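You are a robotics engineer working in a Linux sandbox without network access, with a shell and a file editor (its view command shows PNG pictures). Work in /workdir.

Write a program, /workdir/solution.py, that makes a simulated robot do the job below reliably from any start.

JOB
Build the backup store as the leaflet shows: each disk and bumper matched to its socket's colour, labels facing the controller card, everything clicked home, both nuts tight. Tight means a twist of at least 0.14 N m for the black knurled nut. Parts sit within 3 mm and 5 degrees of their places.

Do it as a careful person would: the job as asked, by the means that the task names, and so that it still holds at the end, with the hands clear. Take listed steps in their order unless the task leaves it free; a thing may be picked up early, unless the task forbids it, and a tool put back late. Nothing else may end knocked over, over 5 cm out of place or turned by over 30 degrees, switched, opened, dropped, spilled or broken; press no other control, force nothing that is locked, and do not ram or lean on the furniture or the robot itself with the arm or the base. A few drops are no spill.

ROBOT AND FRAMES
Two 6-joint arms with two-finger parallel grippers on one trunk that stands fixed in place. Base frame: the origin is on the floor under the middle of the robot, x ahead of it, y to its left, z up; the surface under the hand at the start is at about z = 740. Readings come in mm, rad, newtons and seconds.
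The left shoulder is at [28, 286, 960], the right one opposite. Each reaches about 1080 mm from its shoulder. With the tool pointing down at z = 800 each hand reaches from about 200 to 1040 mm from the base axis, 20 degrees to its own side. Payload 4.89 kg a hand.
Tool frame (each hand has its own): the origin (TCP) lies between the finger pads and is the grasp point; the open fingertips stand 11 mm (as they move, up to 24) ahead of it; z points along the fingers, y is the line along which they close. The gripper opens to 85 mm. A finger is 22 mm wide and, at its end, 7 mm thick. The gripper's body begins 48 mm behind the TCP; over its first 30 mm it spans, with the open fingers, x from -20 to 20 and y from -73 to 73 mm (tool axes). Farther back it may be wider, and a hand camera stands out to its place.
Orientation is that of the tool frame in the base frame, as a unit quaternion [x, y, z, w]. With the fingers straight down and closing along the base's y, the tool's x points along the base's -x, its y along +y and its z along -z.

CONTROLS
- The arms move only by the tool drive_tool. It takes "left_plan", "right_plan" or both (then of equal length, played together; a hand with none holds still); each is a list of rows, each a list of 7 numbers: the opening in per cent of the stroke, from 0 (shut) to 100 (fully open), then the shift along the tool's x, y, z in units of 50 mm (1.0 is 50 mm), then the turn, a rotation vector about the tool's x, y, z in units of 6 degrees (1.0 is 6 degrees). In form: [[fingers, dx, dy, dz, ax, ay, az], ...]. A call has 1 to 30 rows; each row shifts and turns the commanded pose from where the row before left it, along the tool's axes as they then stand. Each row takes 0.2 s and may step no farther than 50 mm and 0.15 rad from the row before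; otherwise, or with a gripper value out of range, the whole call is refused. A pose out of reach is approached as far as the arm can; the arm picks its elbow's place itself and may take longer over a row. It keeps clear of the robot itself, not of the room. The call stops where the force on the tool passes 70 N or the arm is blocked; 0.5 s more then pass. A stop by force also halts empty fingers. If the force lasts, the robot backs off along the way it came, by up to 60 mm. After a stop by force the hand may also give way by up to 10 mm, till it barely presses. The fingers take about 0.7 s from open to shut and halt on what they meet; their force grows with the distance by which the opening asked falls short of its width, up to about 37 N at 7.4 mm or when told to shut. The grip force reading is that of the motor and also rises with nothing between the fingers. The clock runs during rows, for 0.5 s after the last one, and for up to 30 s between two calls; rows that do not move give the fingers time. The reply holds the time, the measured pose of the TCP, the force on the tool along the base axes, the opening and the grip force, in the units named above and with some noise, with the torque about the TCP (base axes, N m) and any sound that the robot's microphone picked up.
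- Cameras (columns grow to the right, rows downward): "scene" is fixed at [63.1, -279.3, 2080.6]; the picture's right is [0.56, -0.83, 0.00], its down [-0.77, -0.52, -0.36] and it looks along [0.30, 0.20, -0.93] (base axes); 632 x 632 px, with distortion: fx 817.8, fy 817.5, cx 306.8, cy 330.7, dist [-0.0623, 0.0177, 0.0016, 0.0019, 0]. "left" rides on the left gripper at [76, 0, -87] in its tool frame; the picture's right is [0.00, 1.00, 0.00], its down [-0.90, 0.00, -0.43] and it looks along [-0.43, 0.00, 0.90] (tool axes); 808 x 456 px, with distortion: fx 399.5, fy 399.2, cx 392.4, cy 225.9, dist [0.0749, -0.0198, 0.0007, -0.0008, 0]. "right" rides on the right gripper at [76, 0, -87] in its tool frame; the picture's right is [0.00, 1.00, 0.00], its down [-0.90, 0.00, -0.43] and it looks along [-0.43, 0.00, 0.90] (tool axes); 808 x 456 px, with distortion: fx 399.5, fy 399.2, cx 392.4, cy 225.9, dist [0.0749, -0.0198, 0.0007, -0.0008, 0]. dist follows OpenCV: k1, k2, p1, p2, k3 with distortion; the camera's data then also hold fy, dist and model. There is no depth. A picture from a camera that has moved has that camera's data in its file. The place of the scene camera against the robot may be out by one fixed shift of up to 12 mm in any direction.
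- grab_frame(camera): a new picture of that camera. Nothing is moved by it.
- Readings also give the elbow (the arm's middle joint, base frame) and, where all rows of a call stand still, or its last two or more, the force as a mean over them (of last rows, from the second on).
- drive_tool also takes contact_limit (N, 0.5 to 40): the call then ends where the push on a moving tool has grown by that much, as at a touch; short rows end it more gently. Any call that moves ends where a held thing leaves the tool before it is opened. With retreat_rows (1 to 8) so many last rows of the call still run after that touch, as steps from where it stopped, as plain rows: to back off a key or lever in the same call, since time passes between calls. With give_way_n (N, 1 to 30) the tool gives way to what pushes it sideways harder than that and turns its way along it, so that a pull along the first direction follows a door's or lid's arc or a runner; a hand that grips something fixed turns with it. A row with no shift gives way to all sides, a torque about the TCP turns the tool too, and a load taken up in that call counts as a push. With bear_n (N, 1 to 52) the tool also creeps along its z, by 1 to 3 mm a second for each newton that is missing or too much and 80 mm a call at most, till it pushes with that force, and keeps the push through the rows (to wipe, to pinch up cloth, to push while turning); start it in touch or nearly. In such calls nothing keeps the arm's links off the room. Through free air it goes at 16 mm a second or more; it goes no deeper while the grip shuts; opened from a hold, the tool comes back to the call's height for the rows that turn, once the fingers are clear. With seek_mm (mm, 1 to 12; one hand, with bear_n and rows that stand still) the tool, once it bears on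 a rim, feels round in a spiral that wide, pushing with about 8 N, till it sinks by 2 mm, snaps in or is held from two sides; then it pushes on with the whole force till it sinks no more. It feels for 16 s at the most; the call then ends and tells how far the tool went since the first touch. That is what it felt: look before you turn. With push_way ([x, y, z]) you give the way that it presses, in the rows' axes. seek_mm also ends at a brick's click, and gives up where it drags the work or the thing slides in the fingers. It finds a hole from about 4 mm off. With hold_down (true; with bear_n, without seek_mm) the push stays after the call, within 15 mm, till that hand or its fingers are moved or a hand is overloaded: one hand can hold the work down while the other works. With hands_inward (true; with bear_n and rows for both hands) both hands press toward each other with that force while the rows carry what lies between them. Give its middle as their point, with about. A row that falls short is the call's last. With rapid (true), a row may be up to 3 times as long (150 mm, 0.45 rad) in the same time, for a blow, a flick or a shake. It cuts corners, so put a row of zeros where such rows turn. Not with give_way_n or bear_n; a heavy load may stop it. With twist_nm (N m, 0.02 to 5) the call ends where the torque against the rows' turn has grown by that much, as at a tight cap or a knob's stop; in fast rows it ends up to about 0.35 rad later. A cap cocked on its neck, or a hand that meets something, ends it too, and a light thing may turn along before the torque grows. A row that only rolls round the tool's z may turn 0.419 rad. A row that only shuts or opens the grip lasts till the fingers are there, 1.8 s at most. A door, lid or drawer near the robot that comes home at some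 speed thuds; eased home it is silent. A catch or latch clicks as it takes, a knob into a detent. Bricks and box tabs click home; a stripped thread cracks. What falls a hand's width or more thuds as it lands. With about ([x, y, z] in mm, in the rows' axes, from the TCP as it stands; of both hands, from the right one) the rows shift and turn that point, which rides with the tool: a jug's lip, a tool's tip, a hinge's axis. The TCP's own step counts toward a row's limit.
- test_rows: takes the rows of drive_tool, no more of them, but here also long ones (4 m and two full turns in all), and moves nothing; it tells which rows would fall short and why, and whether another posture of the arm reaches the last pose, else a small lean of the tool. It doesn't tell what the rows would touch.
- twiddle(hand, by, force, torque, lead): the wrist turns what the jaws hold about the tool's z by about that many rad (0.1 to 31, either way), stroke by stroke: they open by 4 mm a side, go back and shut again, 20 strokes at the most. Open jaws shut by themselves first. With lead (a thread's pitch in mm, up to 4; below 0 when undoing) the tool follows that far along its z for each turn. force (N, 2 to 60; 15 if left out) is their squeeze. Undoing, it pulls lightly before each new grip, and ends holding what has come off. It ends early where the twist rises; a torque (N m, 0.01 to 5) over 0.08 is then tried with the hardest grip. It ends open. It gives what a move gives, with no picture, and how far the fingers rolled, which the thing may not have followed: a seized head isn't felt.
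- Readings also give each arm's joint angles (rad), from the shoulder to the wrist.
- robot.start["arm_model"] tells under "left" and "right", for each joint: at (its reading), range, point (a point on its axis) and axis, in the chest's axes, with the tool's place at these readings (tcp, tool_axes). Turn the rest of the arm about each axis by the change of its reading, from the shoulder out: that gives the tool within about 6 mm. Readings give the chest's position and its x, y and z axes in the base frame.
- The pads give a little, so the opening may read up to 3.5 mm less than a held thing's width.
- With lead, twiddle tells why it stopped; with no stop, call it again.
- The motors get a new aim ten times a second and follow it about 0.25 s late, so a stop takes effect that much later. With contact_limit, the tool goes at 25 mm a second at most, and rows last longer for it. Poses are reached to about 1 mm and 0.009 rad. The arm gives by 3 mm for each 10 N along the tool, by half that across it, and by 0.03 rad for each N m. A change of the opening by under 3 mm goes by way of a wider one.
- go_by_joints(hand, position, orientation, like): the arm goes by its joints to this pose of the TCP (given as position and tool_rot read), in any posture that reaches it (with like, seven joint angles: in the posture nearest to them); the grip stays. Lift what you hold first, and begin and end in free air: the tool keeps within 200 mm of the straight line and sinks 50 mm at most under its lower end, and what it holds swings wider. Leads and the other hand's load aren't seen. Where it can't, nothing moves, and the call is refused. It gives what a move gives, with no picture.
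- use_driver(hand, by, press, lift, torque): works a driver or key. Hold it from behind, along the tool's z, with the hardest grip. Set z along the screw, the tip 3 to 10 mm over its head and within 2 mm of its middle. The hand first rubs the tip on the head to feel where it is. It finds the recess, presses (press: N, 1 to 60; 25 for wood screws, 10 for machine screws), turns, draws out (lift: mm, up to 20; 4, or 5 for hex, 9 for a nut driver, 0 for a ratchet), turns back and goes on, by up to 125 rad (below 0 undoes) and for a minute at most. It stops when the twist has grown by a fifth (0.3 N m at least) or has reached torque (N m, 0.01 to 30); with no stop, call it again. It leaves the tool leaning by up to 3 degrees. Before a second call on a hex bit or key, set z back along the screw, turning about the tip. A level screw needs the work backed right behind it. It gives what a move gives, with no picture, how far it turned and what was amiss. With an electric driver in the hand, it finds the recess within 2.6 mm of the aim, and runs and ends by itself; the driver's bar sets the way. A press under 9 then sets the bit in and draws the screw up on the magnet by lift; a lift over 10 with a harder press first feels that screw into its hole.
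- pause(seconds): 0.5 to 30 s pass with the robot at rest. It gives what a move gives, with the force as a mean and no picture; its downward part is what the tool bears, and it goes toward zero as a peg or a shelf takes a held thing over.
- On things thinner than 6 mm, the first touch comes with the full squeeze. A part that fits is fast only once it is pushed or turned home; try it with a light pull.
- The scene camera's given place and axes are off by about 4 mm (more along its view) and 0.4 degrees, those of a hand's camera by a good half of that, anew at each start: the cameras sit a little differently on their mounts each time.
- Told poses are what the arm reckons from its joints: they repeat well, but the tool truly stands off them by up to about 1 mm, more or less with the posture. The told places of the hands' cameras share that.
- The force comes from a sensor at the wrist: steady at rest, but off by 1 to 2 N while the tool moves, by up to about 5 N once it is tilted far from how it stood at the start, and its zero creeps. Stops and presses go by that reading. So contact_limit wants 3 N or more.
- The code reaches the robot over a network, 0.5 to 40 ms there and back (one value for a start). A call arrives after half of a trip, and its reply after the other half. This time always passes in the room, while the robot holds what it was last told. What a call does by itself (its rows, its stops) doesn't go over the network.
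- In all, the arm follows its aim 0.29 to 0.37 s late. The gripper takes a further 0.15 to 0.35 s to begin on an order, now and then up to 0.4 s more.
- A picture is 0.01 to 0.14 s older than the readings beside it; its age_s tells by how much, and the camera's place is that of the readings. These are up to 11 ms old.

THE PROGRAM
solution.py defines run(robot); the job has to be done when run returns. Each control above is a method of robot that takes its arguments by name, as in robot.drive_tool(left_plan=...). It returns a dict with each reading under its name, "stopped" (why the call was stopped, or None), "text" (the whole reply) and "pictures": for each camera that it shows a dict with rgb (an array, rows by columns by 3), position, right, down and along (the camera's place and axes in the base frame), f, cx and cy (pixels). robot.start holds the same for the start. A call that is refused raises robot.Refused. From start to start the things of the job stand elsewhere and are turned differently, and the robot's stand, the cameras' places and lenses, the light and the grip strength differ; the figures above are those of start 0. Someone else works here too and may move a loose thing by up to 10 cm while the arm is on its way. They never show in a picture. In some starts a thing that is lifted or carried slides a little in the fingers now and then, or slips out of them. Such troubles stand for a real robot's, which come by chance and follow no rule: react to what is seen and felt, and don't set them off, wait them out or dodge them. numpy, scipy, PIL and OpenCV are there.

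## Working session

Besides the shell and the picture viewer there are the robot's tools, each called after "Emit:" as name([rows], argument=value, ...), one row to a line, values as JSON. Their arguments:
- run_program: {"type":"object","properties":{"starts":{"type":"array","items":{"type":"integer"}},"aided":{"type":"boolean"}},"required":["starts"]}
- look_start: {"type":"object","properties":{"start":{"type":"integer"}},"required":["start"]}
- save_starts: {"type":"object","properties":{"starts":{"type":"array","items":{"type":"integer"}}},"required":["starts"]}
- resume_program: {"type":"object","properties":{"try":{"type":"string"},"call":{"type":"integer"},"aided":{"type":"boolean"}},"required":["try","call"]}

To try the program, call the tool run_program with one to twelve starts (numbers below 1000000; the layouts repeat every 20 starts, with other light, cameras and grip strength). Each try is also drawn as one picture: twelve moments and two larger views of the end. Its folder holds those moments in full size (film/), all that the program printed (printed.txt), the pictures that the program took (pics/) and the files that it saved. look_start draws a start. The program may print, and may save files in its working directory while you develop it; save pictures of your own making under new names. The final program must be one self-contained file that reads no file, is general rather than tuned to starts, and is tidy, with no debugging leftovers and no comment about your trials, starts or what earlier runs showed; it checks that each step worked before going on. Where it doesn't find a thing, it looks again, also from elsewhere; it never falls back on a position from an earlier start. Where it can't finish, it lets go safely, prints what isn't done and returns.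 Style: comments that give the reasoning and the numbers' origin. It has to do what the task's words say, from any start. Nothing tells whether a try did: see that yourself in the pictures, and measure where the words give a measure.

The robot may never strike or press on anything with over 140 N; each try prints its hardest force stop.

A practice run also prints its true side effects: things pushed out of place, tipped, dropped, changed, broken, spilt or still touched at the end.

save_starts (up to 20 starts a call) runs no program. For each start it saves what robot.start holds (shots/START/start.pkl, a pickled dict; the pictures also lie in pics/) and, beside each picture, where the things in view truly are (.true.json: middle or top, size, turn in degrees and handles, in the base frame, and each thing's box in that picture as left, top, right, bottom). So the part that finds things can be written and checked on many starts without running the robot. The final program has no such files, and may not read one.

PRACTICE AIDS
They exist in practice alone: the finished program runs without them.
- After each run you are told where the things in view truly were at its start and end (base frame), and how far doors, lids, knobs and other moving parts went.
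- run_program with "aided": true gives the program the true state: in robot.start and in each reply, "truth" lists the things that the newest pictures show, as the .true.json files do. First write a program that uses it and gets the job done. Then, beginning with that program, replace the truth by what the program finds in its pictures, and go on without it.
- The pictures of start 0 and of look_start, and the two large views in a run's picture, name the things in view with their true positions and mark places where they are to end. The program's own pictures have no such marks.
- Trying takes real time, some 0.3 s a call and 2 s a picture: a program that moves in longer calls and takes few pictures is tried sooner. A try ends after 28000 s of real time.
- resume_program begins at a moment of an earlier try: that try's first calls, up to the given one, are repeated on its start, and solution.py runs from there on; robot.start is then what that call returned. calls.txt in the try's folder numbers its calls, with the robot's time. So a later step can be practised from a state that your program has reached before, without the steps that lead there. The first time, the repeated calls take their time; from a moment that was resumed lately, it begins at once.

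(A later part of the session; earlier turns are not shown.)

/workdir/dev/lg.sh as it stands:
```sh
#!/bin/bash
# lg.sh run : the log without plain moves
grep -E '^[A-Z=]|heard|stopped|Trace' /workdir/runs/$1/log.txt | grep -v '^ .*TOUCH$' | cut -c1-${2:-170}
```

```bash
cd /workdir; cat src/i_arms.py
```

```text
# ------------------------------------------------------------------ moving among the things

LEAN_LIMIT = 62.            # two such leans turn a part by over a right angle, and the wrist stays off its singular pose
HOUSING = 65.               # each of the wrist's joints fits in a ball of this radius
STEP = 3.                   # what each new hold costs: as much as a lean of 60 degrees
APPROACH = 40.              # the open hand comes and goes this far along its fingers: more than the deepest hold


@dataclasses.dataclass
class Plan:
    """How a part gets from pick, its present pose, to put: a pose in the base's frame, in its seat or aside."""
    part: Part
    hand: Hand
    hold: Hold
    pick: np.ndarray
    put: np.ndarray
    seats: bool
    margin: float               # the fingers' room on each side as they come
    gripped: np.ndarray         # the part's pose in the tool's frame, as it was taken or has slid since
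    held: np.ndarray            # that pose as the latest picture refines it
    may_swing: bool             # whether its weight or a push may have turned it between the pads

    @property
    def rim(self):
        return self.part.rim if self.seats else RACK_RIM

    @property
    def holding(self):
        """Whether the fingers stand at the part's width; they may read up to 3.5 mm less."""
        return -3.5 < self.hand.opening - self.hold.width < 2 and self.hand.aim < self.hold.width

    def turn_round(self):
        """The part has proved to be the other way round."""
        self.hold = dataclasses.replace(self.hold, tool=spin(180) @ self.hold.tool)
        self.pick, self.gripped, self.held = (T @ spin(180) for T in (self.pick, self.gripped, self.held))

    def check(self):
        if not self.holding:
            raise Trouble('it slipped out of the fingers')


def detours(T, radii):
    """A pose's place (x, y), then rings of places around it, along and between the tool's axes."""
    angles = np.radians(heading(T) + np.arange(0, 360, 45))
    return T[:2, 3] + np.concatenate([[(0, 0)]] + [radius * np.c_[np.cos(angles), np.sin(angles)] for radius in radii])


def overhead(hand, target):
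    """The stops on a way to a target that leads over everything, the leaflet's top and the robot's shoulders too."""
    return [hand.within_reach(raised(T, max(T[2, 3], 1100))) for T in (hand.goal, target)]


def underside(points):
    """Of the points in each column 5 mm square, the lowest."""
    points = points[np.argsort(points[:, 2])]
    return np.float32(points[np.unique(np.round(points[:, :2] / 5) @ (1, 1000), return_index=True)[1]])


def strain(hand, tool):
    """How poorly a pose, or each of many, suits a hand: inf where it leans too far or is out of reach."""
    lean, wrist = lean_of(tool), np.abs(hand.wrist(tool))
    slack = np.minimum(hand.slack(tool), hand.slack(shift(z=90) @ tool))
    across = np.maximum(0., -hand.side * tool[..., 1, 3])           # how far it works on the other hand's side
    # The wrist's housings and the camera's outer corner must stay over the bench.
    lowest = np.minimum(hand.joints(tool)[..., 2].min(0) - HOUSING, tool[..., 2, :] @ (100, 0, -70, 1))
    return np.where((lean < LEAN_LIMIT) & (slack > 4) & (wrist < WRIST_LIMIT) & (lowest > BENCH_Z),
                    (lean / 35) ** 2 + np.maximum(0., 1 - slack / 70) + .2 * (wrist / WRIST_LIMIT) ** 4 + across / 600,
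                    np.inf)


class Arms:
    """Both arms, moved with the scene in mind. One works while the other stands aside."""

    def __init__(self, robot, scene):
        self.scene = scene
        self.hands = [Hand(robot, 'left'), Hand(robot, 'right')]

    def nearest(self, place):
        return min(self.hands, key=lambda hand: norm(hand.shoulder - place))

    def park(self, hand):
        aside = shift(400, hand.side * 480, 1130) @ DOWN
        if norm(hand.position - aside[:3, 3]) > 20:
            self.travel(hand, aside)

    def use(self, hand):
        self.park(self.hands[hand is self.hands[0]])

    def room(self, hand, tool, points, bodies):
        """The least gap, up to 15 mm, from other things to points that ride with the tool or to the wrist's housings."""
        return min(clearance(apply(tool, points), bodies),
                   clearance(hand.joints(tool), bodies + self.scene.backdrop, HOUSING + 15) - HOUSING)

    def swept(self, hand, tool, plan):
        """Points, from the TCP along the base's axes, that have to stay over the relief: each with room under it."""
        fingers = gripper_points(hand.opening // 1, max(hand.aim, hand.opening) // 1)
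        housings = hand.joints(tool)[:, None] + HOUSING * unit(np.array(list(itertools.product((-1, 0, 1), repeat=3))))
        points = np.r_[apply(tool, fingers), housings.reshape(-1, 3)] - (0, 0, 10)
        if plan:                                # a load may slide down in the fingers, by some 12 mm at a time
            load = np.r_[plan.part.shape.corners, plan.part.shape.skin[0][:1500]]
            points = np.r_[points, apply(tool @ plan.held, load) - (0, 0, 18)]
        return underside(points - tool[:3, 3])

    def route(self, hand, target, plan):
        """The stops on the way to a target: up, straight out, across while turning, straight in, and down.

        The empty hand goes directly. A load is carried as a careful person would: low, round things and not over
        them, and away from the bench's edge, so that it takes no harm should it fall."""
        start = hand.goal
        if self.scene.ground is None:
            return overhead(hand, target)
        heights, risk = self.scene.relief(plan and plan.part)
        # Things may have been moved unseen: a load clears low ones anywhere, the quicker empty hand tall ones too.
        heights = BENCH_Z + (np.maximum(widened(heights, 5), 20) if plan else np.maximum(widened(heights, 12), 100))
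        sweeps = [self.swept(hand, T, plan) for T in hand.between(start, target, np.linspace(0, 1, 48))]

        def leg(first, last, sweeps):
            """For legs between places: the least height of the TCP, the length and the mean risk."""
            places = [np.float32(first + s * (last - first)) for s in np.linspace(0, 1, len(sweeps))]
            needs = [np.max(heights.take(cell_of(at[..., None, :] + points[:, :2])) - points[:, 2], -1)
                     for at, points in zip(places, sweeps)]
            return np.max(needs, 0), norm(last - first), risk.take(cell_of(np.array(places))).mean(0)

        outs, ins = detours(start, (70, 140) if plan else ())[:, None], detours(target, (60, 110, 170) if plan else ())[None]
        legs = leg(start[:2, 3], outs, sweeps[:1] * 24), leg(outs, ins, sweeps), leg(ins, target[:2, 3], sweeps[-1:] * 24)
        (out, out_length, _), (across, _, _), (into, in_length, _) = legs
        # Each stop is as high as both its legs need, and the short legs slope by 45 degrees at most.
        second = np.maximum(np.maximum(out, across), start[2, 3] - out_length)
        third = np.maximum(np.maximum(across, into), target[2, 3] - in_length)
        levels = [start[2, 3], np.maximum(np.maximum(out, start[2, 3]), second - out_length), second, third,
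                  np.maximum(np.maximum(into, target[2, 3]), third - in_length), target[2, 3]]
        legs = [(0, 0, risk.take(cell_of(start[:2, 3]))), *legs, (0, 0, risk.take(cell_of(target[:2, 3])))]
        # Every 40 mm of fall counts as much as the way itself.
        cost = sum(np.hypot(length, b - a) * (2 + ((a + b) / 2 - across.min()) / 40 + 5 * mean_risk)
                   for a, b, (_, length, mean_risk) in zip(levels, levels[1:], legs))

        def stops(number):
            i, j = np.unravel_index(number, cost.shape)
            places = start[:2, 3], outs[i, 0], ins[0, j], target[:2, 3]
            return [shift(*np.r_[place, level[i, j]] - T[:3, 3]) @ T
                    for place, level, T in zip(places, levels[1:], (start, start, target, target))]

        def passable(some):
            poses = np.array(some + hand.between(*some[1:3], (.25, .5, .75)))
            return hand.slack(poses).min() > 0 and np.abs(hand.wrist(poses)).max() < WRIST_LIMIT + 3

        return next(filter(passable, map(stops, np.argsort(cost, None))), overhead(hand, target))

    def travel(self, hand, target, plan=None):
        """Go to a target, touching nothing; with a plan, carrying its part."""
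        def go(stops):
            stops = [T for before, T in zip([hand.goal] + stops, stops + [target]) if not np.allclose(before, T)]
            return hand.go(*stops or [target], speed=25. if plan else ROW_MM)

        try:
            arrived = go(self.route(hand, target, plan))
        except OutOfReach:
            arrived = go(overhead(hand, target))
        if plan:
            plan.check()
        if not arrived:
            raise Trouble('the way was cut short: %s' % hand.stopped)

    def look_at(self, hand, target, distance, yaw=0., lean=25.5):
        """A view of a place; from farther off or at another slant where things or the robot's body are in the way."""
        self.use(hand)
        hand.aim = STROKE
        changes = sorted(itertools.product(range(0, 200, 20), range(-40, 30, 10)), key=lambda c: c[0] + 5 * abs(c[1]))
        for farther, flatter in changes:
            tool = hand.viewpoint(target, distance + farther, yaw, lean + flatter)
            if hand.slack(tool) > 10 and (self.scene.ground is None or
                                          self.room(hand, tool, gripper_points(0, STROKE), self.scene.obstacles()) > 14):
                break
        with contextlib.suppress(OutOfReach):           # a picture from short of there still tells something
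            self.travel(hand, tool)
        hand.move(hand.goal)                # a picture is older than the pose told with it, so the hand must be still
        return hand.look()

    def fits(self, part, hand, hold, T, margin):
        """Whether the open fingers can come to and leave a part at the pose T, and can lift or lower it."""
        tool, points, bodies = T @ hold.tool, hold.points(margin), self.scene.obstacles(part)
        return (all(self.room(hand, tool @ shift(z=-back), points, bodies + [(part.shape, T)]) > .7
                    for back in np.linspace(0, APPROACH, 4))
                and all(self.room(hand, shift(z=up) @ tool, points, bodies) > .7 for up in (15, 30, 60)))

    def open_spots(self, part):
        return self.scene.open_spots(part, [hand.shoulder for hand in self.hands * 2])

    def rests(self, part):
        """The poses in which a part can be put down, each with a toll and the number of the rest in which it then lies."""
        places = [(shift(*spot, BENCH_Z) @ spin(yaw), .7 + .1 * k)
                  for k, spot in enumerate(self.open_spots(part)) for yaw in range(0, 360, 30)]
        rests = []
        for number, turn in enumerate(part.stances):
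            stance, tips = standing(part.shape, pose(turn=turn)), norm(turn) % 90 > 0
            rests += [(T @ stance, toll + .3 * (number > 0) + 2 * tips, k if tips else len(rests) + k)
                      for k, (T, toll) in enumerate(places)]
        return rests + [(part.slot @ spin(180 * k), 0., len(rests) + k) for k in (0, 1) if part.slot is not None]

    def choose(self, part, favourite=None):
        """The first step of the cheapest way to the seat, which may lead over rests for a new hold. None if none is free.

        Whether the fingers fit at a pose is slow to test, so only the cheapest way is tested, till one is left."""
        picks = [part.pose @ spin(turn) for turn in part.turns if turn < 180]
        seats = [self.scene.base @ part.seat @ spin(turn) for turn in part.turns]
        puts, tolls, lying = zip(*[(T, 0., 0) for T in seats], *self.rests(part))
        poses, lying = np.array([*puts, *picks]), len(seats) + np.array(lying)
        grips = list(itertools.product(self.hands, part.holds))
        tools = poses[:, None] @ np.array([hold.tool for hold in part.holds])
        costs, wrists = (np.concatenate([measure(hand, tools) for hand in self.hands], 1) for measure in (strain, Hand.wrist))
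        tips = np.array([hold.points(4)[:, 2].max() for hold in part.holds])
        sunk = tools[..., 2, 3] + tips * tools[..., 2, 2] - 11 * np.abs(tools[..., 2, 0]) < BENCH_Z
        costs[np.tile(sunk, 2)] = np.inf
        if part.thread:                         # the wrist has to turn about the nut's axis
            costs[:len(seats), [lean_of(hold.tool) > 1 for _, hold in grips]] = np.inf
        puts, picks = np.split(np.arange(len(poses)), [len(puts)])
        own = np.array([hold.cost + STEP for _, hold in grips])
        first = np.array([3 * (favourite not in (None, hand)) + 1.5 * sum(map(hold.resembles, part.blocked))
                          for hand, hold in grips]) + np.abs(wrists[picks, None] - wrists[puts]) / 500

        @functools.cache
        def fits(number, grip, margin):
            return self.fits(part, *grips[grip], poses[number], margin)

        while True:
            ahead = np.where(puts < len(seats), 0., np.inf)         # what is left to pay once it is put there
            for _ in range(3):
                onward = costs[puts] + (tolls + ahead)[:, None]
                leaving = costs[lying] + own + onward.min(0)
                ahead[len(seats):] = leaving.min(1)[len(seats):]
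            total = costs[picks, None] + own + first + onward
            if total.min() == np.inf:
                return None
            pick, put, grip = np.unravel_index(total.argmin(), total.shape)
            way = [(picks[pick], grip, 4), (put, grip, 3.5)]
            while way[-1][0] >= len(seats) and len(way) < 8:
                next_grip = leaving[way[-1][0]].argmin()
                way += [(lying[way[-1][0]], next_grip, 4), (onward[:, next_grip].argmin(), next_grip, 3.5)]
            misfits = [step for step in way if not fits(*step)]
            for number, misfit, _ in misfits:
                costs[number, misfit] = np.inf
            if not misfits:
                hand, hold = grips[grip]
                return Plan(part, hand, hold, poses[picks[pick]], inv(self.scene.base) @ poses[put], put < len(seats),
                            7 if fits(picks[pick], grip, 7) else 4, inv(hold.tool), inv(hold.tool), tilt_of(part.pose) > 10)

    def aside(self, plan):
        """Change a plan so that its part, held as it is, is put down."""
        part, hand, hold = plan.part, plan.hand, dataclasses.replace(plan.hold, tool=inv(plan.held))
        rests = sorted(((toll + strain(hand, T @ hold.tool), T) for T, toll, _ in self.rests(part)), key=lambda r: r[0])
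        place = next((T for cost, T in rests if cost < np.inf and self.fits(part, hand, hold, T, 3.5)), plan.pick)
        plan.put, plan.seats = inv(self.scene.base) @ place, False

    def way_out(self, part):
        """For a part that gives no hold: a hand, its pose with the shut fingertips on the part, and a shift to more room."""
        others, risk = self.scene.obstacles(part), self.scene.relief(part)[1]
        spots = self.open_spots(part)
        points = apply(part.pose, part.shape.skin[0][:500])
        tops = points[(part.shape.skin[1][:500] @ part.pose[2, :3] > .5) | (points[:, 2] > points[:, 2].max() - 3)]

        def merit(way):
            """Room at the end and headway toward an open spot count for it; rubbing along things counts against it."""
            rub = np.mean([gap_to(others, points + share * way, 0) for share in np.arange(.05, 1, .1)])
            end = part.middle + way
            return gap_to(others, points + way, 40) + 40 * rub - 25 * risk.take(cell_of(end)) - norm(spots - end[:2]).min() / 3

        ways = [apply(spin(angle), (length, 0, 0)) for angle in range(0, 360, 15) for length in (45, 90, 140)]
        for way in sorted(ways, key=merit, reverse=True)[:12]:
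            # Drawn from a little ahead of its middle, a thing follows without turning.
            nearest = tops[np.argsort(norm((tops - part.middle - unit(way) * part.shape.length / 10)[:, :2]))]
            hands = sorted(self.hands, key=lambda hand: norm(hand.shoulder - part.middle))
            for top, lean, hand, yaw in itertools.product(nearest[:120:10], (0, -20, -35), hands, (0, 45, -45, 90, -90, 135, -135)):
                tool = pose(top, (0, lean, 0)) @ spin(yaw) @ DOWN @ shift(z=-fingertip(0))
                if all(strain(hand, T) < 2.2 and self.room(hand, T, gripper_points(0, 0), others) > .7
                       for T in (shift(*share * way + (0, 0, 4 - lean / 5)) @ tool for share in np.linspace(0, 1, 8))):
                    return hand, tool, way
        raise Trouble('there is no way to get at it')
```

```bash
cd /workdir; dev/lg.sh 018_start33 150 | grep -n -E '^(==|PRINT|DROP|DRAG|TAKE|SEARCH|EXAMINE)|stopped|heard' | sed -n '1,140p' | cut -c1-170 | grep -A200 -m1 'blue disk' | head -70
```

```text
120:== blue disk call 576 cpu 328
122:TAKE blue disk left seats w70 cost 0.0 lean 0 m7 ['0.96'] opening 70.0
123: 1250 l 344.4,58.2,966.5 h-87 e0.6,-0.8,0.6/-0.0,-0.1,0.1 F0,-0,1 M0.01,0.03,0.00 w69.5 q0 heard: thud
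124: 1251 l 341.5,53.4,969.1 h-91 e-76.0,78.4,37.5/-0.1,-0.1,-0.2 F0,-1,2 M0.09,0.01,0.00 w58.3 q0 heard: thud | stopped in row 4 (left hand): the held th
125:PRINT blue disk: it slipped out of the fingers
126:== blue disk call 594 cpu 331
129: 1395 r 721.4,-563.0,906.5 h175 e5.4,-1.9,28.8/1.1,2.7,-1.6 F-5,1,16 M-0.20,0.10,0.60 w84.5 q0 stopped in row 2 (right hand): the force on the tool pa
130:SEARCH cpu 33 blue disk (602.5,-548.9,760.7 / 145.4,-4.5,97.0) true [-467.2  587.1 -662.7] dyaw 9 tilt 53
131:PRINT blue disk: the way was cut short: stopped in row 2 (right hand): the force on the tool passed its limit at 93 N (the readings are from after the
132:== blue disk call 659 cpu 364
134:PRINT blue disk: it is no longer where it was
135:== blue disk call 666 cpu 366
139:EXAMINE -0.29 (692.6,-477.4,773.6 / -14.1,-119.9,105.9) tilt 96 true [-493.7  556.5 -689.7] dyaw 30 tilt 53
140: 1575 r 714.5,-557.5,928.7 h152 e4.8,-2.2,54.4/0.6,5.8,-1.8 F1,0,6 M-0.33,-0.13,0.38 w85.1 q0 stopped in row 25 (right hand): the force on the tool pa
141:SEARCH cpu 34 blue disk (643.5,-575.0,763.4 / 50.1,102.8,131.5) true [-487.   565.2 -691.5] dyaw 36 tilt 53
142:PRINT blue disk: the way was cut short: stopped in row 25 (right hand): the force on the tool passed its limit at 76 N (the readings are from after th
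143:== blue disk call 737 cpu 399
144:DRAG blue disk right (679.6,-531.8,830.1 / 0.0,180.0,0.0) [-121.   70.    0.]
145:== blue disk call 743 cpu 402
147: 1660 r 693.7,-729.4,920.9 h-169 e3.3,-3.8,31.5/-0.1,11.0,0.1 F-6,-2,11 M0.42,-0.94,-0.41 w84.7 q0 stopped in row 2 (right hand): the force on the too
148:SEARCH cpu 14 blue disk (637.0,-704.5,747.0 / 15.3,-55.2,162.5) true [-462.1  768.1 -706.8] dyaw 14 tilt 53
149:PRINT blue disk: the way was cut short: stopped in row 2 (right hand): the force on the tool passed its limit at 101 N (the readings are from after th
150:== blue disk call 768 cpu 415
152:PRINT blue disk: it is no longer where it was
154:== green disk call 775 cpu 417
156:TAKE green disk left seats w70 cost 0.0 lean 0 m7 ['1.00'] opening 70.0
164:== red disk call 813 cpu 422
166:TAKE red disk left seats w70 cost 0.0 lean 0 m7 ['0.87'] opening 70.0
174:== yellow bumper call 852 cpu 428
176:TAKE yellow bumper right seats w76 cost 0.8 lean 0 m7 ['1.65'] opening 75.9
177:DROP yellow bumper at [ 33. -10. 151.] 
178:PRINT yellow bumper: it slipped out of the fingers
179:== yellow bumper call 872 cpu 430
182:EXAMINE 0.72 (262.3,107.3,925.2 / -0.4,163.9,-2.2) tilt 164 true [ 139.8 -136.2 -125.6] dyaw 76 tilt 120
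184:EXAMINE 0.95 (255.1,45.8,726.6 / -78.1,-1.3,160.7) tilt 52 true [154.3 -74.7  62.2] dyaw 78 tilt 120
185:SEARCH cpu 20 yellow bumper (255.1,45.8,726.6 / -78.1,-1.3,160.7) true [154.3 -74.7  62.2] dyaw 78 tilt 120
186:DRAG yellow bumper left (253.7,53.3,762.1 / 0.0,180.0,0.0) [99. 99.  0.]
187: 1938 l 254.3,53.6,763.7 h-0 e0.6,0.4,9.6/0.1,0.0,0.3 F-2,0,4 M0.12,-0.01,0.00 w0.0 q22 stopped in row 2 (left hand): the force on the tool passed its
188: 1942 l 327.1,125.6,763.9 h-0 e-26.2,-27.0,0.3/0.0,0.1,-0.0 F1,-2,2 M0.18,0.06,0.00 w0.0 q22 stopped in row 16 (left hand): the force on the tool pass
189:== yellow bumper call 915 cpu 452
192:EXAMINE 0.52 (256.5,-80.3,722.3 / 6.4,2.4,0.7) tilt 7 true [147.2  52.   63.9] dyaw 75 tilt 120
194:EXAMINE 0.78 (249.3,-31.4,728.1 / 3.3,48.5,0.8) tilt 49 true [149.6   2.7  60.4] dyaw 73 tilt 120
196:EXAMINE -0.40 (325.8,383.6,840.6 / 35.2,-30.0,5.4) tilt 46 true [  81.3 -408.7  -52.4] dyaw 80 tilt 120
199:EXAMINE 0.60 (255.7,-237.2,725.3 / -1.1,2.0,2.3) tilt 2 true [148.  208.1  60.8] dyaw 74 tilt 120
201:EXAMINE 0.58 (259.5,-251.3,729.3 / 0.1,-77.2,0.4) tilt 77 true [151.2 222.3  62.2] dyaw 75 tilt 120
203:EXAMINE 1.01 (256.8,-232.2,727.7 / 1.1,-51.5,-2.7) tilt 52 true [152.6 203.2  61.1] dyaw 81 tilt 120
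204:SEARCH cpu 55 yellow bumper (256.8,-232.2,727.7 / 1.1,-51.5,-2.7) true [152.6 203.2  61.1] dyaw 81 tilt 120
205:DRAG yellow bumper right (257.8,-218.0,761.7 / 0.0,180.0,0.0) [ 78. -45.   0.]
206: 2252 r 257.0,-218.5,764.9 h0 e-0.7,-0.4,11.2/0.3,0.5,-0.2 F-1,-2,-3 M0.16,-0.02,-0.03 w10.3 q0 stopped in row 1 (right hand): the force on the tool p
207: 2253 r 258.1,-218.2,764.1 h0 e-76.8,45.3,-1.1/-0.2,-0.3,0.0 F1,0,2 M0.02,-0.05,0.01 w0.0 q0 stopped in row 2 (right hand): the force on the tool pass
208:== yellow bumper call 1056 cpu 510
211:EXAMINE 0.74 (248.3,-551.6,734.4 / 69.4,4.7,163.8) tilt 46 true [150.8 522.4  53.8] dyaw 80 tilt 120
213:EXAMINE 0.62 (265.3,-560.5,731.0 / 140.8,-3.2,-107.3) tilt 105 true [145.3 531.7  63.9] dyaw 89 tilt 120
215:EXAMINE 1.32 (248.1,-548.2,729.6 / 1.4,51.2,1.4) tilt 51 true [150.5 519.3  59.1] dyaw 73 tilt 120
216:SEARCH cpu 24 yellow bumper (248.1,-548.2,729.6 / 1.4,51.2,1.4) true [150.5 519.3  59.1] dyaw 73 tilt 120
217:PRINT yellow bumper: there is no way to get at it
218:== yellow bumper call 1109 cpu 537
221:EXAMINE 1.18 (261.8,-760.5,730.1 / -72.3,1.4,164.8) tilt 47 true [147.2 731.4  58.2] dyaw 75 tilt 120
222:SEARCH cpu 14 yellow bumper (261.8,-760.5,730.1 / -72.3,1.4,164.8) true [147.2 731.4  58.2] dyaw 75 tilt 120
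223:DRAG yellow bumper right (261.2,-752.6,765.5 / 0.0,180.0,0.0) [99. 99.  0.]
224:== yellow bumper call 1140 cpu 552
227:EXAMINE 0.49 (255.4,-880.9,920.6 / 8.8,46.9,-40.0) tilt 47 true [ 144.4  854.5 -132.3] dyaw -57 tilt 120
230:EXAMINE 1.02 (256.4,-208.5,724.6 / -4.5,1.5,-1.3) tilt 5 true [147.5 179.   61.6] dyaw 77 tilt 120
231:SEARCH cpu 37 yellow bumper (256.4,-208.5,724.6 / -4.5,1.5,-1.3) true [147.5 179.   61.6] dyaw 77 tilt 120
232:DRAG yellow bumper right (257.5,-204.0,761.8 / -127.3,127.3,0.0) [140.   0.   0.]
233: 2638 r 258.7,-205.1,764.4 h90 e1.2,-1.1,10.6/0.1,0.1,-0.1 F-0,-1,-0 M0.07,0.02,-0.01 w4.4 q0 stopped in row 1 (right hand): the force on the tool pas
234: 2639 r 259.5,-204.9,764.0 h90 e-139.2,0.0,-1.0/0.2,-0.1,-0.1 F-0,0,3 M0.01,-0.05,-0.03 w0.0 q0 stopped in row 2 (right hand): the force on the tool p
235:== yellow bumper call 1223 cpu 592
238:EXAMINE 0.69 (260.8,22.4,728.0 / 111.3,-3.9,-140.0) tilt 77 true [149.8 -51.5  63.5] dyaw 65 tilt 120
240:EXAMINE -0.02 (247.1,8.7,804.4 / 11.7,32.0,-175.5) tilt 22 true [157.8 -35.3 -17.8] dyaw 76 tilt 120
```

```bash
cd /workdir; cat dev/drop.py; ls runs/018_start33 | grep -v view | grep -v state_ | head; cat dev/dv.py
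```

```text
# ---- development only: let go of the load somewhere along some carries
DROP_P, ATTEMPTS = .5, 7
_RNG, _DROPPED = [None], set()
_travel = Arms.travel
def travel(self, hand, target, plan=None):
    if _RNG[0] is None: _RNG[0] = np.random.default_rng(int(abs(self.hands[0].robot.start['left_position'][0]) * 10) + int(self.hands[0].robot.start['pictures']['left']['rgb'].sum()) % 1000)
    if plan and id(plan.part) not in _DROPPED and norm(hand.goal[:2, 3] - target[:2, 3]) > 30:
        _DROPPED.add(id(plan.part))
        if _RNG[0].random() < DROP_P:
            stops = [hand.goal, *self.route(hand, target, plan), target]
            stops = [T for before, T in zip(stops, stops[1:]) if not np.allclose(before, T)]
            poses = [hand.goal]
            for T in stops: poses += hand.path(poses[-1], T, 25.) + [T]
            poses = poses[1:]; far = np.cumsum([norm(a[:3, 3] - b[:3, 3]) for a, b in zip(poses, poses[1:])])
            k = int(np.searchsorted(far, _RNG[0].uniform(.25, 1.) * far[-1])); poses = poses[:k + 3]; first = max(len(poses) - 28, 0)
            if first: hand.drive(poses[:first])
            rows = []
            for n, T in list(enumerate(poses))[first:] + [(999, poses[-1])] * 2:
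                step, hand.goal = inv(hand.goal) @ T, T
                rows.append([float(v) for v in (100 * (hand.aim if n < k else min(plan.hold.width + 5, 85)) / STROKE, *step[:3, 3] / 50, *turn_of(step) / 6)])
            hand.call('drive_tool', **{hand.name + '_plan': rows})
            if hand.stopped: hand.goal = hand.tool.copy()
            hand.grip(hand.aim)
            log('DROP', plan.part.name, 'at', (apply(inv(self.scene.base) @ hand.tool @ plan.held, [0, 0, 0])).round(), 'holding' * bool(plan.holding))
            plan.check()
    return _travel(self, hand, target, plan)
Arms.travel = travel
def build(self):
    self.survey(); failed = 0
    for part in self.scene.parts:
        for number in range(ATTEMPTS):
            try: self.attempt(part, number)
            except Trouble as trouble: print('%s: %s' % (part.name, trouble))
            if part.seated: break
        else:
            failed += 1; log('GAVE UP', part.name)
            if failed > 2 or part.name in ('backplane', 'bar'): return
            if 'disk' in part.name: self.scene.parts[self.scene.parts.index(part) + 4].skip = True
_attempt = Job.attempt
def attempt(self, part, number):
    if not getattr(part, 'skip', False): _attempt(self, part, number)
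Job.build, Job.attempt = build, attempt
calls.txt
film
film.png
log.txt
pics
printed.txt
solution.py
import sys,os,pickle,glob,json
import numpy as np, cv2
np.set_printoptions(precision=2,suppress=True,linewidth=170)
for f in sorted(glob.glob('/workdir/src/[a-z]_*.py')): exec(compile(open(f).read(),f,'exec'))
View.image=property(lambda v:v.rgb*v.gain); View.raw=property(lambda v:v.rgb)
def loadview(f):
    d=pickle.load(open(f,'rb')); p=d['pic']; s=d['state']
    h=min(('left','right'),key=lambda h:abs(norm(np.array(s[h+'_position'])-p['position'])-115))
    T=np.eye(4); T[:3,:3]=Rotation.from_quat(s[h+'_tool_rot']).as_matrix(); T[:3,3]=s[h+'_position']
    v=View(p,h,T,s[h+'_grip_width']); v.name=os.path.basename(f)[:-4]; v.state=s
    return v
def draw(o,s=3,crop=True,T=None):
    v=o.view; im=cv2.resize((255*(np.clip(v.image,0,255)/255.)**.75).astype('u1')[:,:,::-1],None,fx=s,fy=s,interpolation=cv2.INTER_CUBIC)
    at=o.at if T is None else v.project(apply(T,o.points))
    for a,f,w,n in zip(at,o.found,o.weight,o.across):
        r=abs((a-f)@n)
        c=(0,255,0) if w>0 and r<.5 else (0,255,255) if w>0 and r<1 else (0,0,255) if w>0 else (255,0,255)
        cv2.circle(im,tuple(int(round(16*q)) for q in (a+.5)*s-.5),20,c,-1,cv2.LINE_AA,4)
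    if crop and len(at):
        lo=np.maximum(at.min(0)-15,0)*s; hi=(at.max(0)+15)*s
        im=im[int(lo[1]):int(hi[1]),int(lo[0]):int(hi[0])]
    im=np.ascontiguousarray(im)
    cv2.putText(im,getattr(v,'name',''),(3,12),0,.45,(0,255,255))
    return im
def mosaic(ims,out,W=1600):
    rows=[];cur=[];w=0
    for i in ims:
        if i.shape[1]>W: i=cv2.resize(i,None,fx=W/i.shape[1],fy=W/i.shape[1],interpolation=cv2.INTER_AREA)[:,:W]
        if w+i.shape[1]>W: rows.append(cur);cur=[];w=0
        cur.append(i);w+=i.shape[1]
    rows.append(cur); o=[]
    for r in rows:
        h=max(i.shape[0] for i in r); m=np.zeros((h,W,3),'u1'); x=0
        for i in r: m[:i.shape[0],x:x+i.shape[1]]=i; x+=i.shape[1]
        o.append(m)
    cv2.imwrite(out,np.vstack(o))
def pv(v,T,axes,off,ra,rb,s=6,grid=10,gamma=.7):
    """plane view in object frame T; axes e.g. (0,1); off = coordinate of the third axis"""
    a=np.arange(ra[0],ra[1],1/s); b=np.arange(rb[1],rb[0],-1/s); aa,bb=np.meshgrid(a,b)
    P=np.full(aa.shape+(3,),float(off)); P[...,axes[0]]=aa; P[...,axes[1]]=bb
    uv=v.project(apply(T,P)).astype('f4')
    im=cv2.remap(np.clip(v.image,0,255).astype('u1')[:,:,::-1].copy(),uv,None,cv2.INTER_CUBIC)
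    im=(255*(im/255.)**gamma).astype('u1'); ov=im.copy()
    for t in range(int(np.ceil(ra[0]/grid))*grid,int(ra[1])+1,grid):
        c=int(round((t-ra[0])*s)); cv2.line(ov,(c,0),(c,im.shape[0]),(0,0,255),1)
        for i in (im,ov): cv2.putText(i,str(t),(c+1,10),0,.35,(0,255,255))
    for t in range(int(np.ceil(rb[0]/grid))*grid,int(rb[1])+1,grid):
        c=int(round((rb[1]-t)*s)); cv2.line(ov,(0,c),(im.shape[1],c),(0,0,255),1)
        for i in (im,ov): cv2.putText(i,str(t),(1,c-1),0,.35,(0,255,255))
    return cv2.addWeighted(im,.7,ov,.3,0)
def dimfit(views,make,P,T0s,sigT,sigP=2.,cams=None,reaches=(4,2,1.5,1.5),others=(),perview=(.3,.3,.3,.03,.03,.03),fixed=(),bias=True,quiet=False):
    """fit named dimensions P (dict) + object poses T0s (list; all of the same shape) + per-view camera noise (+ per-hand camera fix when cams is a dict)"""
    names=list(P); p0=np.array([P[n] for n in names],float)
    nP=len(names); nT=len(T0s); hands=sorted(cams) if cams is not None else []
    sig=np.r_[[0 if n in fixed else sigP for n in names],np.tile(sigT,nT),np.tile([3,3,3,.5,.5,.5],len(hands)),.5 if bias else 0,np.tile(perview,len(views))]
    x=np.zeros(len(sig)); iT=nP; iH=iT+6*nT; iB=iH+6*len(hands); iV=iB+1
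    cam0=[v.camera if cams is None else v.told for v in views]
    def cam(x,k):
        c=cam0[k]
        if cams is not None:
            j=iH+6*hands.index(views[k].hand); c=c@pose(x[j:j+3],x[j+3:j+6])
        j=iV+6*k; return c@pose(x[j:j+3],x[j+3:j+6])
    Tof=lambda x,i:nudged(T0s[i],x[iT+6*i:iT+6*i+6],T0s[i][:3,3])
    mk=lambda x:make(dict(zip(names,p0+x[:nP])))
    for reach in reaches:
        S=mk(x); dB=[]
        for k in range(nP):
            y=x.copy(); y[k]+=.01; dB.append((mk(y).blocks-S.blocks)/.01)
        dB=np.array(dB).reshape(nP,len(S.blocks),2,3); items=[]
        for k,v in enumerate(views):
            v.camera=cam(x,k)
            for i in range(nT):
                o=Outline(v,S,Tof(x,i),list(others)+[(S,Tof(x,j)) for j in range(nT) if j!=i],reach).match(reach)
                if not len(o.points): continue
                t=(o.points[:,None]-S.blocks[None,:,0])/np.maximum(S.blocks[:,1]-S.blocks[:,0],1e-6)
                ins=np.all((t>-1e-6)&(t<1+1e-6),2); on=((abs(t)<1e-6)|(abs(t-1)<1e-6)).sum(2)*1.
                rr=np.hypot(t[...,0]-.5,t[...,1]-.5); on[:,len(S.boxes):]=np.where(abs(rr-.5)<1e-6,3,0)[:,len(S.boxes):]
                b=(ins*on).argmax(1); t=t[np.arange(len(b)),b]
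                D=dB[:,b,0]*(1-t)+dB[:,b,1]*t
                items.append((k,i,o,D,np.sign(o.change.sum(1))))
        xl=x.copy()
        def res(x,it):
            k,i,o,D,sg=it; pts=o.points+np.tensordot(x[:nP]-xl[:nP],D,1)
            return np.sum((o.view.pixels(apply(inv(cam(x,k))@Tof(x,i),pts))-o.found)*o.across,1)+sg*x[iB]
        for cut in (max(2.5,reach),max(1.5,reach/2),max(1,reach/3)):
            H=np.zeros((len(x),len(x))); g=np.zeros(len(x)); allr=[]
            for it in items:
                k,i,o=it[:3]; idx=list(range(nP))+list(range(iT+6*i,iT+6*i+6))+[iB]+list(range(iV+6*k,iV+6*k+6))
                if cams is not None: j=iH+6*hands.index(views[k].hand); idx+=list(range(j,j+6))
                idx=[j for j in idx if sig[j]>0]
                r=res(x,it); J=[]
                for j in idx:
                    y=x.copy(); y[j]+=1e-3; J.append((res(y,it)-r)/1e-3)
                J=np.array(J).T; w=o.weight*np.maximum(1-(r/cut)**2,0)**2/.5**2
                H[np.ix_(idx,idx)]+=J.T@(w[:,None]*J); g[idx]+=J.T@(w*r); allr.append(r[o.weight>0])
            fr=np.flatnonzero(sig>0); Hf=H[np.ix_(fr,fr)]+np.diag(sig[fr]**-2.)
            x[fr]-=np.linalg.solve(Hf,g[fr]+x[fr]/sig[fr]**2)
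    sd=np.zeros(len(x)); sd[fr]=np.sqrt(np.diag(np.linalg.inv(Hf))); r=np.concatenate(allr)
    if not quiet:
        print('rms %.2f inl %.2f n %d bias %.2f'%(r[abs(r)<1].std(),np.mean(abs(r)<1),len(r),x[iB]))
        print('  '.join('%s=%.2f(%.2f)'%(n,p0[k]+x[k],sd[k]) for k,n in enumerate(names)))
        for i in range(nT): print('pose',Tof(x,i)[:3,3],turn_of(Tof(x,i)))
    for j,h in enumerate(hands): cams[h]=pose(x[iH+6*j:iH+6*j+3],x[iH+6*j+3:iH+6*j+6]); print(h,x[iH+6*j:iH+6*j+6])
    for k,v in enumerate(views): v.camera=cam(x,k)
    return mk(x),[Tof(x,i) for i in range(nT)],x[iV:].reshape(-1,6)
MOUNT_=np.eye(4); MOUNT_[:3,:3]=np.array([[0,1,0],[-.90259,0,-.43051],[-.43051,0,.90259]]).T; MOUNT_[:3,3]=[76,0,-87]
def toolmode(v):
    v.tool[:3,:3]=v.told[:3,:3]@MOUNT_[:3,:3].T; v.told=v.tool@MOUNT_; v.camera=v.told; return v
def shotview(i,h):
    s=pickle.load(open(f'/workdir/shots/{i}/start.pkl','rb'))
    T=np.eye(4); T[:3,:3]=Rotation.from_quat(s[h+'_tool_rot']).as_matrix(); T[:3,3]=s[h+'_position']
    v=View(s['pictures'][h],h,T,s[h+'_grip_width']); v.name=f'{i}{h}'; return toolmode(v)
FIX0={'left':pose([-.3,1.9,-1.9],[-.14,0,-.2]),'right':pose([-.1,-1.,1.3],[-.3,-.1,.2])}
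def lv(n,run='runs/003_start0/'):
    v=loadview(run+n+'.pkl'); v.camera=v.told@FIX0[v.hand]; return v
def ld(f):
    d=pickle.load(open(f,'rb')); t=d['told']
    v=View(dict(rgb=d['rgb'],position=t[:3,3],right=t[:3,0],down=t[:3,1],along=t[:3,2],f=d['focal'][0],fy=d['focal'][1],cx=d['centre'][0],cy=d['centre'][1],dist=d['dist']),d['hand'],d['tool'],d['opening'])
    v.camera=d['camera']; v.name=os.path.basename(f)[:-5]; v.extra=d; return v
def lds(run,pat='*'):
    return [ld(f) for f in sorted(glob.glob(f'/workdir/runs/{run}/{pat}.view'))]
def bgr(v,s=1,raw=False,gamma=1):
    im=(v.raw if raw else np.clip(v.image,0,255))[:,:,::-1]; im=(255*(im/255.)**gamma).astype('u1')
    im=np.ascontiguousarray(cv2.resize(im,None,fx=s,fy=s,interpolation=cv2.INTER_AREA if s<1 else cv2.INTER_CUBIC))
    cv2.putText(im,getattr(v,'name',''),(3,12),0,.45,(0,255,255)); return im
def wire(v,S,T,s=2,pad=25,gamma=.6,box=None,others=()):
    """all visible edge points of a shape drawn small over an enlarged picture"""
    eye=v.camera[:3,3]; pts,_=S.edges(apply(inv(T),eye)); w=apply(T,pts); at=v.project(w)
    d=cast([(S,T)]+list(others)+gripper_bodies(v),eye,unit(w-eye))[0]; at=at[(d>norm(w-eye)-1)&v.inside(at)]
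    im=bgr(v,s,gamma=gamma)
    for a in at: cv2.circle(im,tuple(int(round(16*q)) for q in (a+.5)*s-.5),14,(0,255,255),-1,cv2.LINE_AA,4)
    lo,hi=(np.maximum(at.min(0)-pad,0),at.max(0)+pad) if box is None else np.reshape(box,(2,2))
    im=np.ascontiguousarray(im[int(lo[1]*s):int(hi[1]*s),int(lo[0]*s):int(hi[0]*s)]); cv2.putText(im,v.name,(3,12),0,.45,(0,0,255)); return im
def shape_of(name):
    n=name.split('_')[2]
    if 'disk' in n: return disk_shape(n.split('-')[0])
    if 'bumper' in n: return bumper_shape(n.split('-')[0])
    return globals()[n.upper()]
_PARTS=parts_in_order()
def scene_of(v):
    st=v.extra['state']; sc=Scene.__new__(Scene); sc.parts=[dataclasses.replace(p) for p in _PARTS]; sc.base=st['base']; sc.outline=st['outline']
    for p,(n,T,seated,last) in zip(sc.parts,st['parts']): p.pose,p.seated,p.last=T,seated,last
    sc.stands=[([DISK_RACK,FAN_RACK,BLOCK][k],T) for k,T in st['stands']]
    sc.leaflet=[(Shape(blunt=[('unknown',*b.T.ravel())]),T) for b,T in st['leaflet']]
    sc.bare=st.get('bare'); sc.ground=None; sc.backdrop=[]
    for p,T in zip(sc.parts,st.get('slots',[])): p.slot=T
    return sc
```

View /workdir/runs/018_start33/film.png

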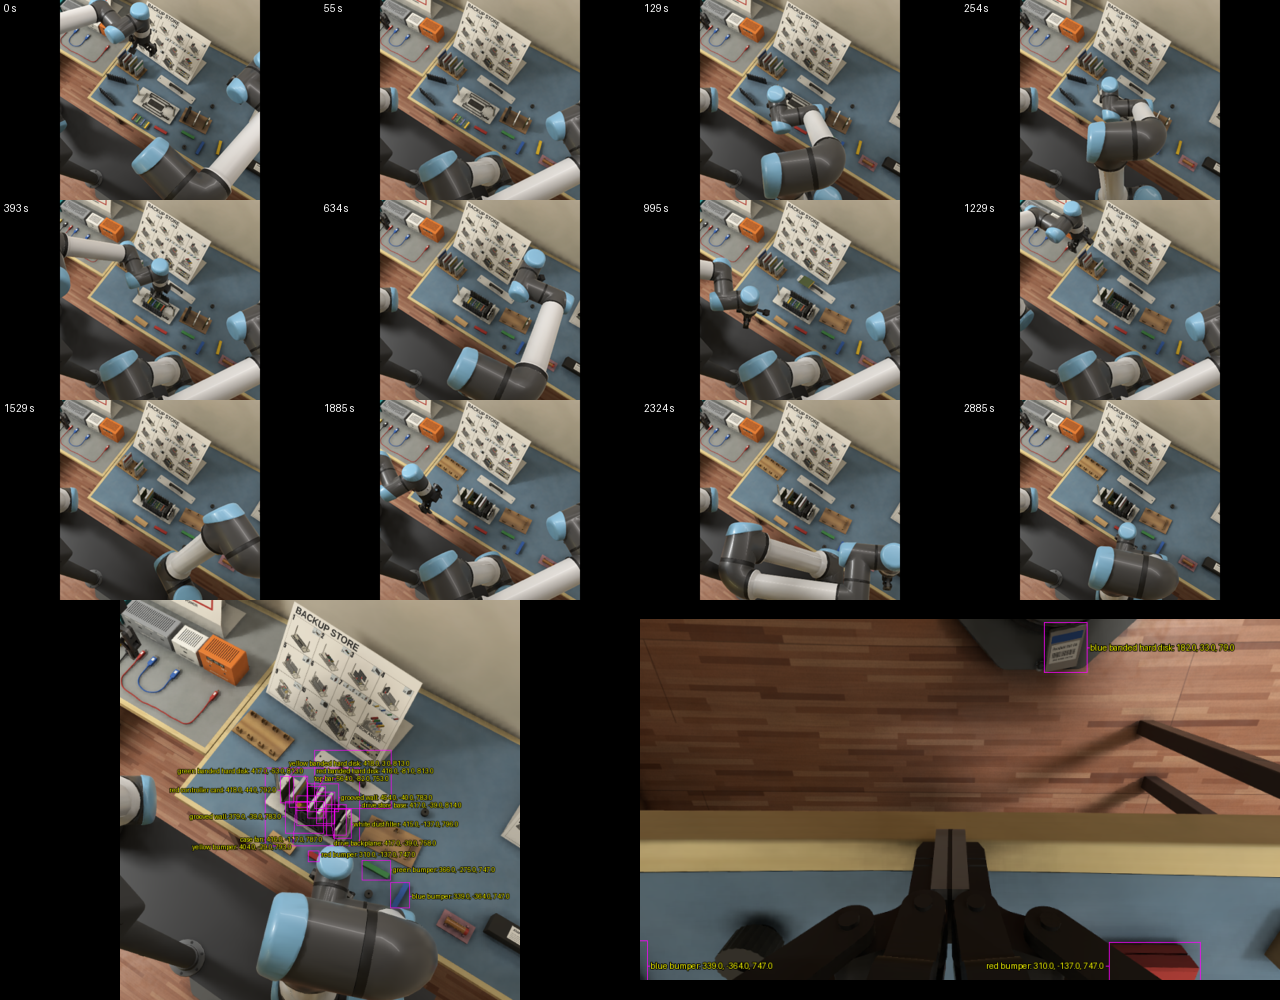

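```bash
cd /workdir; grep -n -A32 '== blue disk call 576' runs/018_start33/log.txt | cut -c1-200; grep SURVEY runs/018_start33/log.txt | cut -c1-200
```

```text
696:== blue disk call 576 cpu 328
697- 1224 l 534.2,278.2,942.5 h-4 e0.5,0.0,-0.1/0.2,0.1,-0.0 F0,-1,2 M0.05,0.01,0.00 w85.1 q0 
698- 1226 l 534.1,278.1,942.6 h-4 e0.4,-0.1,0.0/0.1,0.1,-0.0 F-0,-1,2 M0.08,-0.02,0.00 w85.1 q0 
699-  look 129_l_blue-disk_inspect call 579
700- 1229 l 550.3,271.0,919.6 h86 e0.5,-0.1,-0.4/-0.2,0.3,-0.1 F-1,-0,2 M0.03,-0.07,0.00 w85.1 q0 
701- 1230 l 550.2,271.1,919.6 h86 e0.4,-0.0,-0.4/-0.2,0.3,-0.1 F-0,-0,1 M0.01,-0.04,0.00 w85.1 q0 
702-  look 130_l_blue-disk_inspect call 582
703-INSPECT blue disk ['0.92', '0.91'] moved (0.3,-1.0,-0.5 / -0.0,0.1,-0.5) true [-0.2  0.4  0.7] dyaw -0 tilt 0
704- 1233 l 549.2,276.9,872.7 h85 e-0.0,0.4,-0.4/-0.2,0.3,-0.1 F0,-1,1 M0.08,0.03,0.02 w85.1 q0 
705- 1236 l 549.4,276.7,833.0 h85 e0.2,0.1,-0.1/-0.2,0.3,-0.1 F0,-1,2 M0.06,0.04,0.01 w85.1 q0 
706- 1237 l 549.3,276.6,833.1 h85 e0.3,0.2,-0.1/0.0,0.3,-0.3 F0,-1,2 M0.07,0.05,0.02 w85.1 q0 
707- 1238 l 548.4,276.1,833.0 h85 e-0.5,-0.3,-0.2/-0.1,-0.2,0.1 F1,-0,2 M0.04,0.09,0.01 w85.1 q0 
708- 1239 l 549.4,276.7,832.9 h85 e-0.3,-0.1,-0.4/-0.2,0.0,-0.1 F0,-0,2 M0.00,0.00,0.00 w85.1 q0 
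709-  look 131_l_blue-disk_take call 588
710- 1241 l 549.4,276.7,833.1 h85 e-0.3,-0.1,-0.2/-0.2,0.0,-0.1 F0,-0,2 M0.00,0.08,-0.01 w70.0 q27 
711-TAKE blue disk left seats w70 cost 0.0 lean 0 m7 ['0.96'] opening 70.0
712- 1243 l 549.4,276.8,858.2 h85 e-0.3,-0.0,-0.1/-0.2,0.0,-0.1 F-0,0,0 M-0.04,-0.05,0.00 w70.0 q27 
713- 1250 l 344.4,58.2,966.5 h-87 e0.6,-0.8,0.6/-0.0,-0.1,0.1 F0,-0,1 M0.01,0.03,0.00 w69.5 q0 heard: thud
714- 1251 l 341.5,53.4,969.1 h-91 e-76.0,78.4,37.5/-0.1,-0.1,-0.2 F0,-1,2 M0.09,0.01,0.00 w58.3 q0 heard: thud | stopped in row 4 (left hand): the held thing left the tool
715- 1252 l 341.4,53.9,968.7 h-91 e-0.1,0.5,-0.4/0.1,0.1,-0.0 F0,-1,2 M0.06,0.00,0.01 w77.2 q0 
716- 1255 l 340.9,54.0,1008.6 h-91 e-0.5,0.5,-0.5/0.1,0.1,-0.0 F-0,-1,1 M0.08,-0.01,-0.02 w77.2 q0 
717-PRINT blue disk: it slipped out of the fingers
718-== blue disk call 594 cpu 331
719- 1257 l 423.8,137.4,1005.2 h-135 e-0.9,1.1,-0.4/0.2,0.0,-0.3 F0,-1,2 M0.14,0.01,-0.01 w85.1 q0 
720- 1258 l 423.8,137.3,1005.2 h-135 e-0.9,1.0,-0.4/0.2,0.0,-0.3 F-0,-1,2 M0.16,-0.03,0.00 w85.1 q0 
721-  look 132_l_blue-disk_searchfor call 597
722- 1262 l 258.2,136.5,1005.4 h-45 e-0.4,0.2,-0.2/-0.1,0.1,-0.2 F0,-1,2 M0.07,0.04,0.00 w85.1 q0 
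723- 1263 l 258.3,136.5,1005.4 h-45 e-0.3,0.2,-0.2/-0.1,0.1,-0.1 F0,-1,2 M0.07,0.07,0.01 w85.1 q0 
724-  look 133_l_blue-disk_searchfor call 600
725- 1267 l 259.1,-29.4,1005.2 h45 e0.5,0.3,-0.4/-0.0,-0.2,-0.1 F0,-0,2 M0.02,0.02,-0.01 w85.1 q0 
726- 1268 l 259.1,-29.3,1005.2 h45 e0.5,0.4,-0.4/0.1,-0.2,-0.1 F-0,-0,1 M0.02,0.01,-0.01 w85.1 q0 
727-  look 134_l_blue-disk_searchfor call 603
728- 1273 l 425.0,-28.5,1005.0 h135 e0.3,1.2,-0.6/0.1,-0.3,-0.3 F0,-1,1 M0.07,0.00,-0.01 w85.1 q0 
SURVEY cpu 74 missing [] base (418.2,-40.2,739.6 / -0.0,-0.1,89.0) ['(-0.1,1.1,2.7 / 0.1,0.2,-0.2)', '(0.8,0.5,1.9 / 0.1,-0.2,-0.2)']
```

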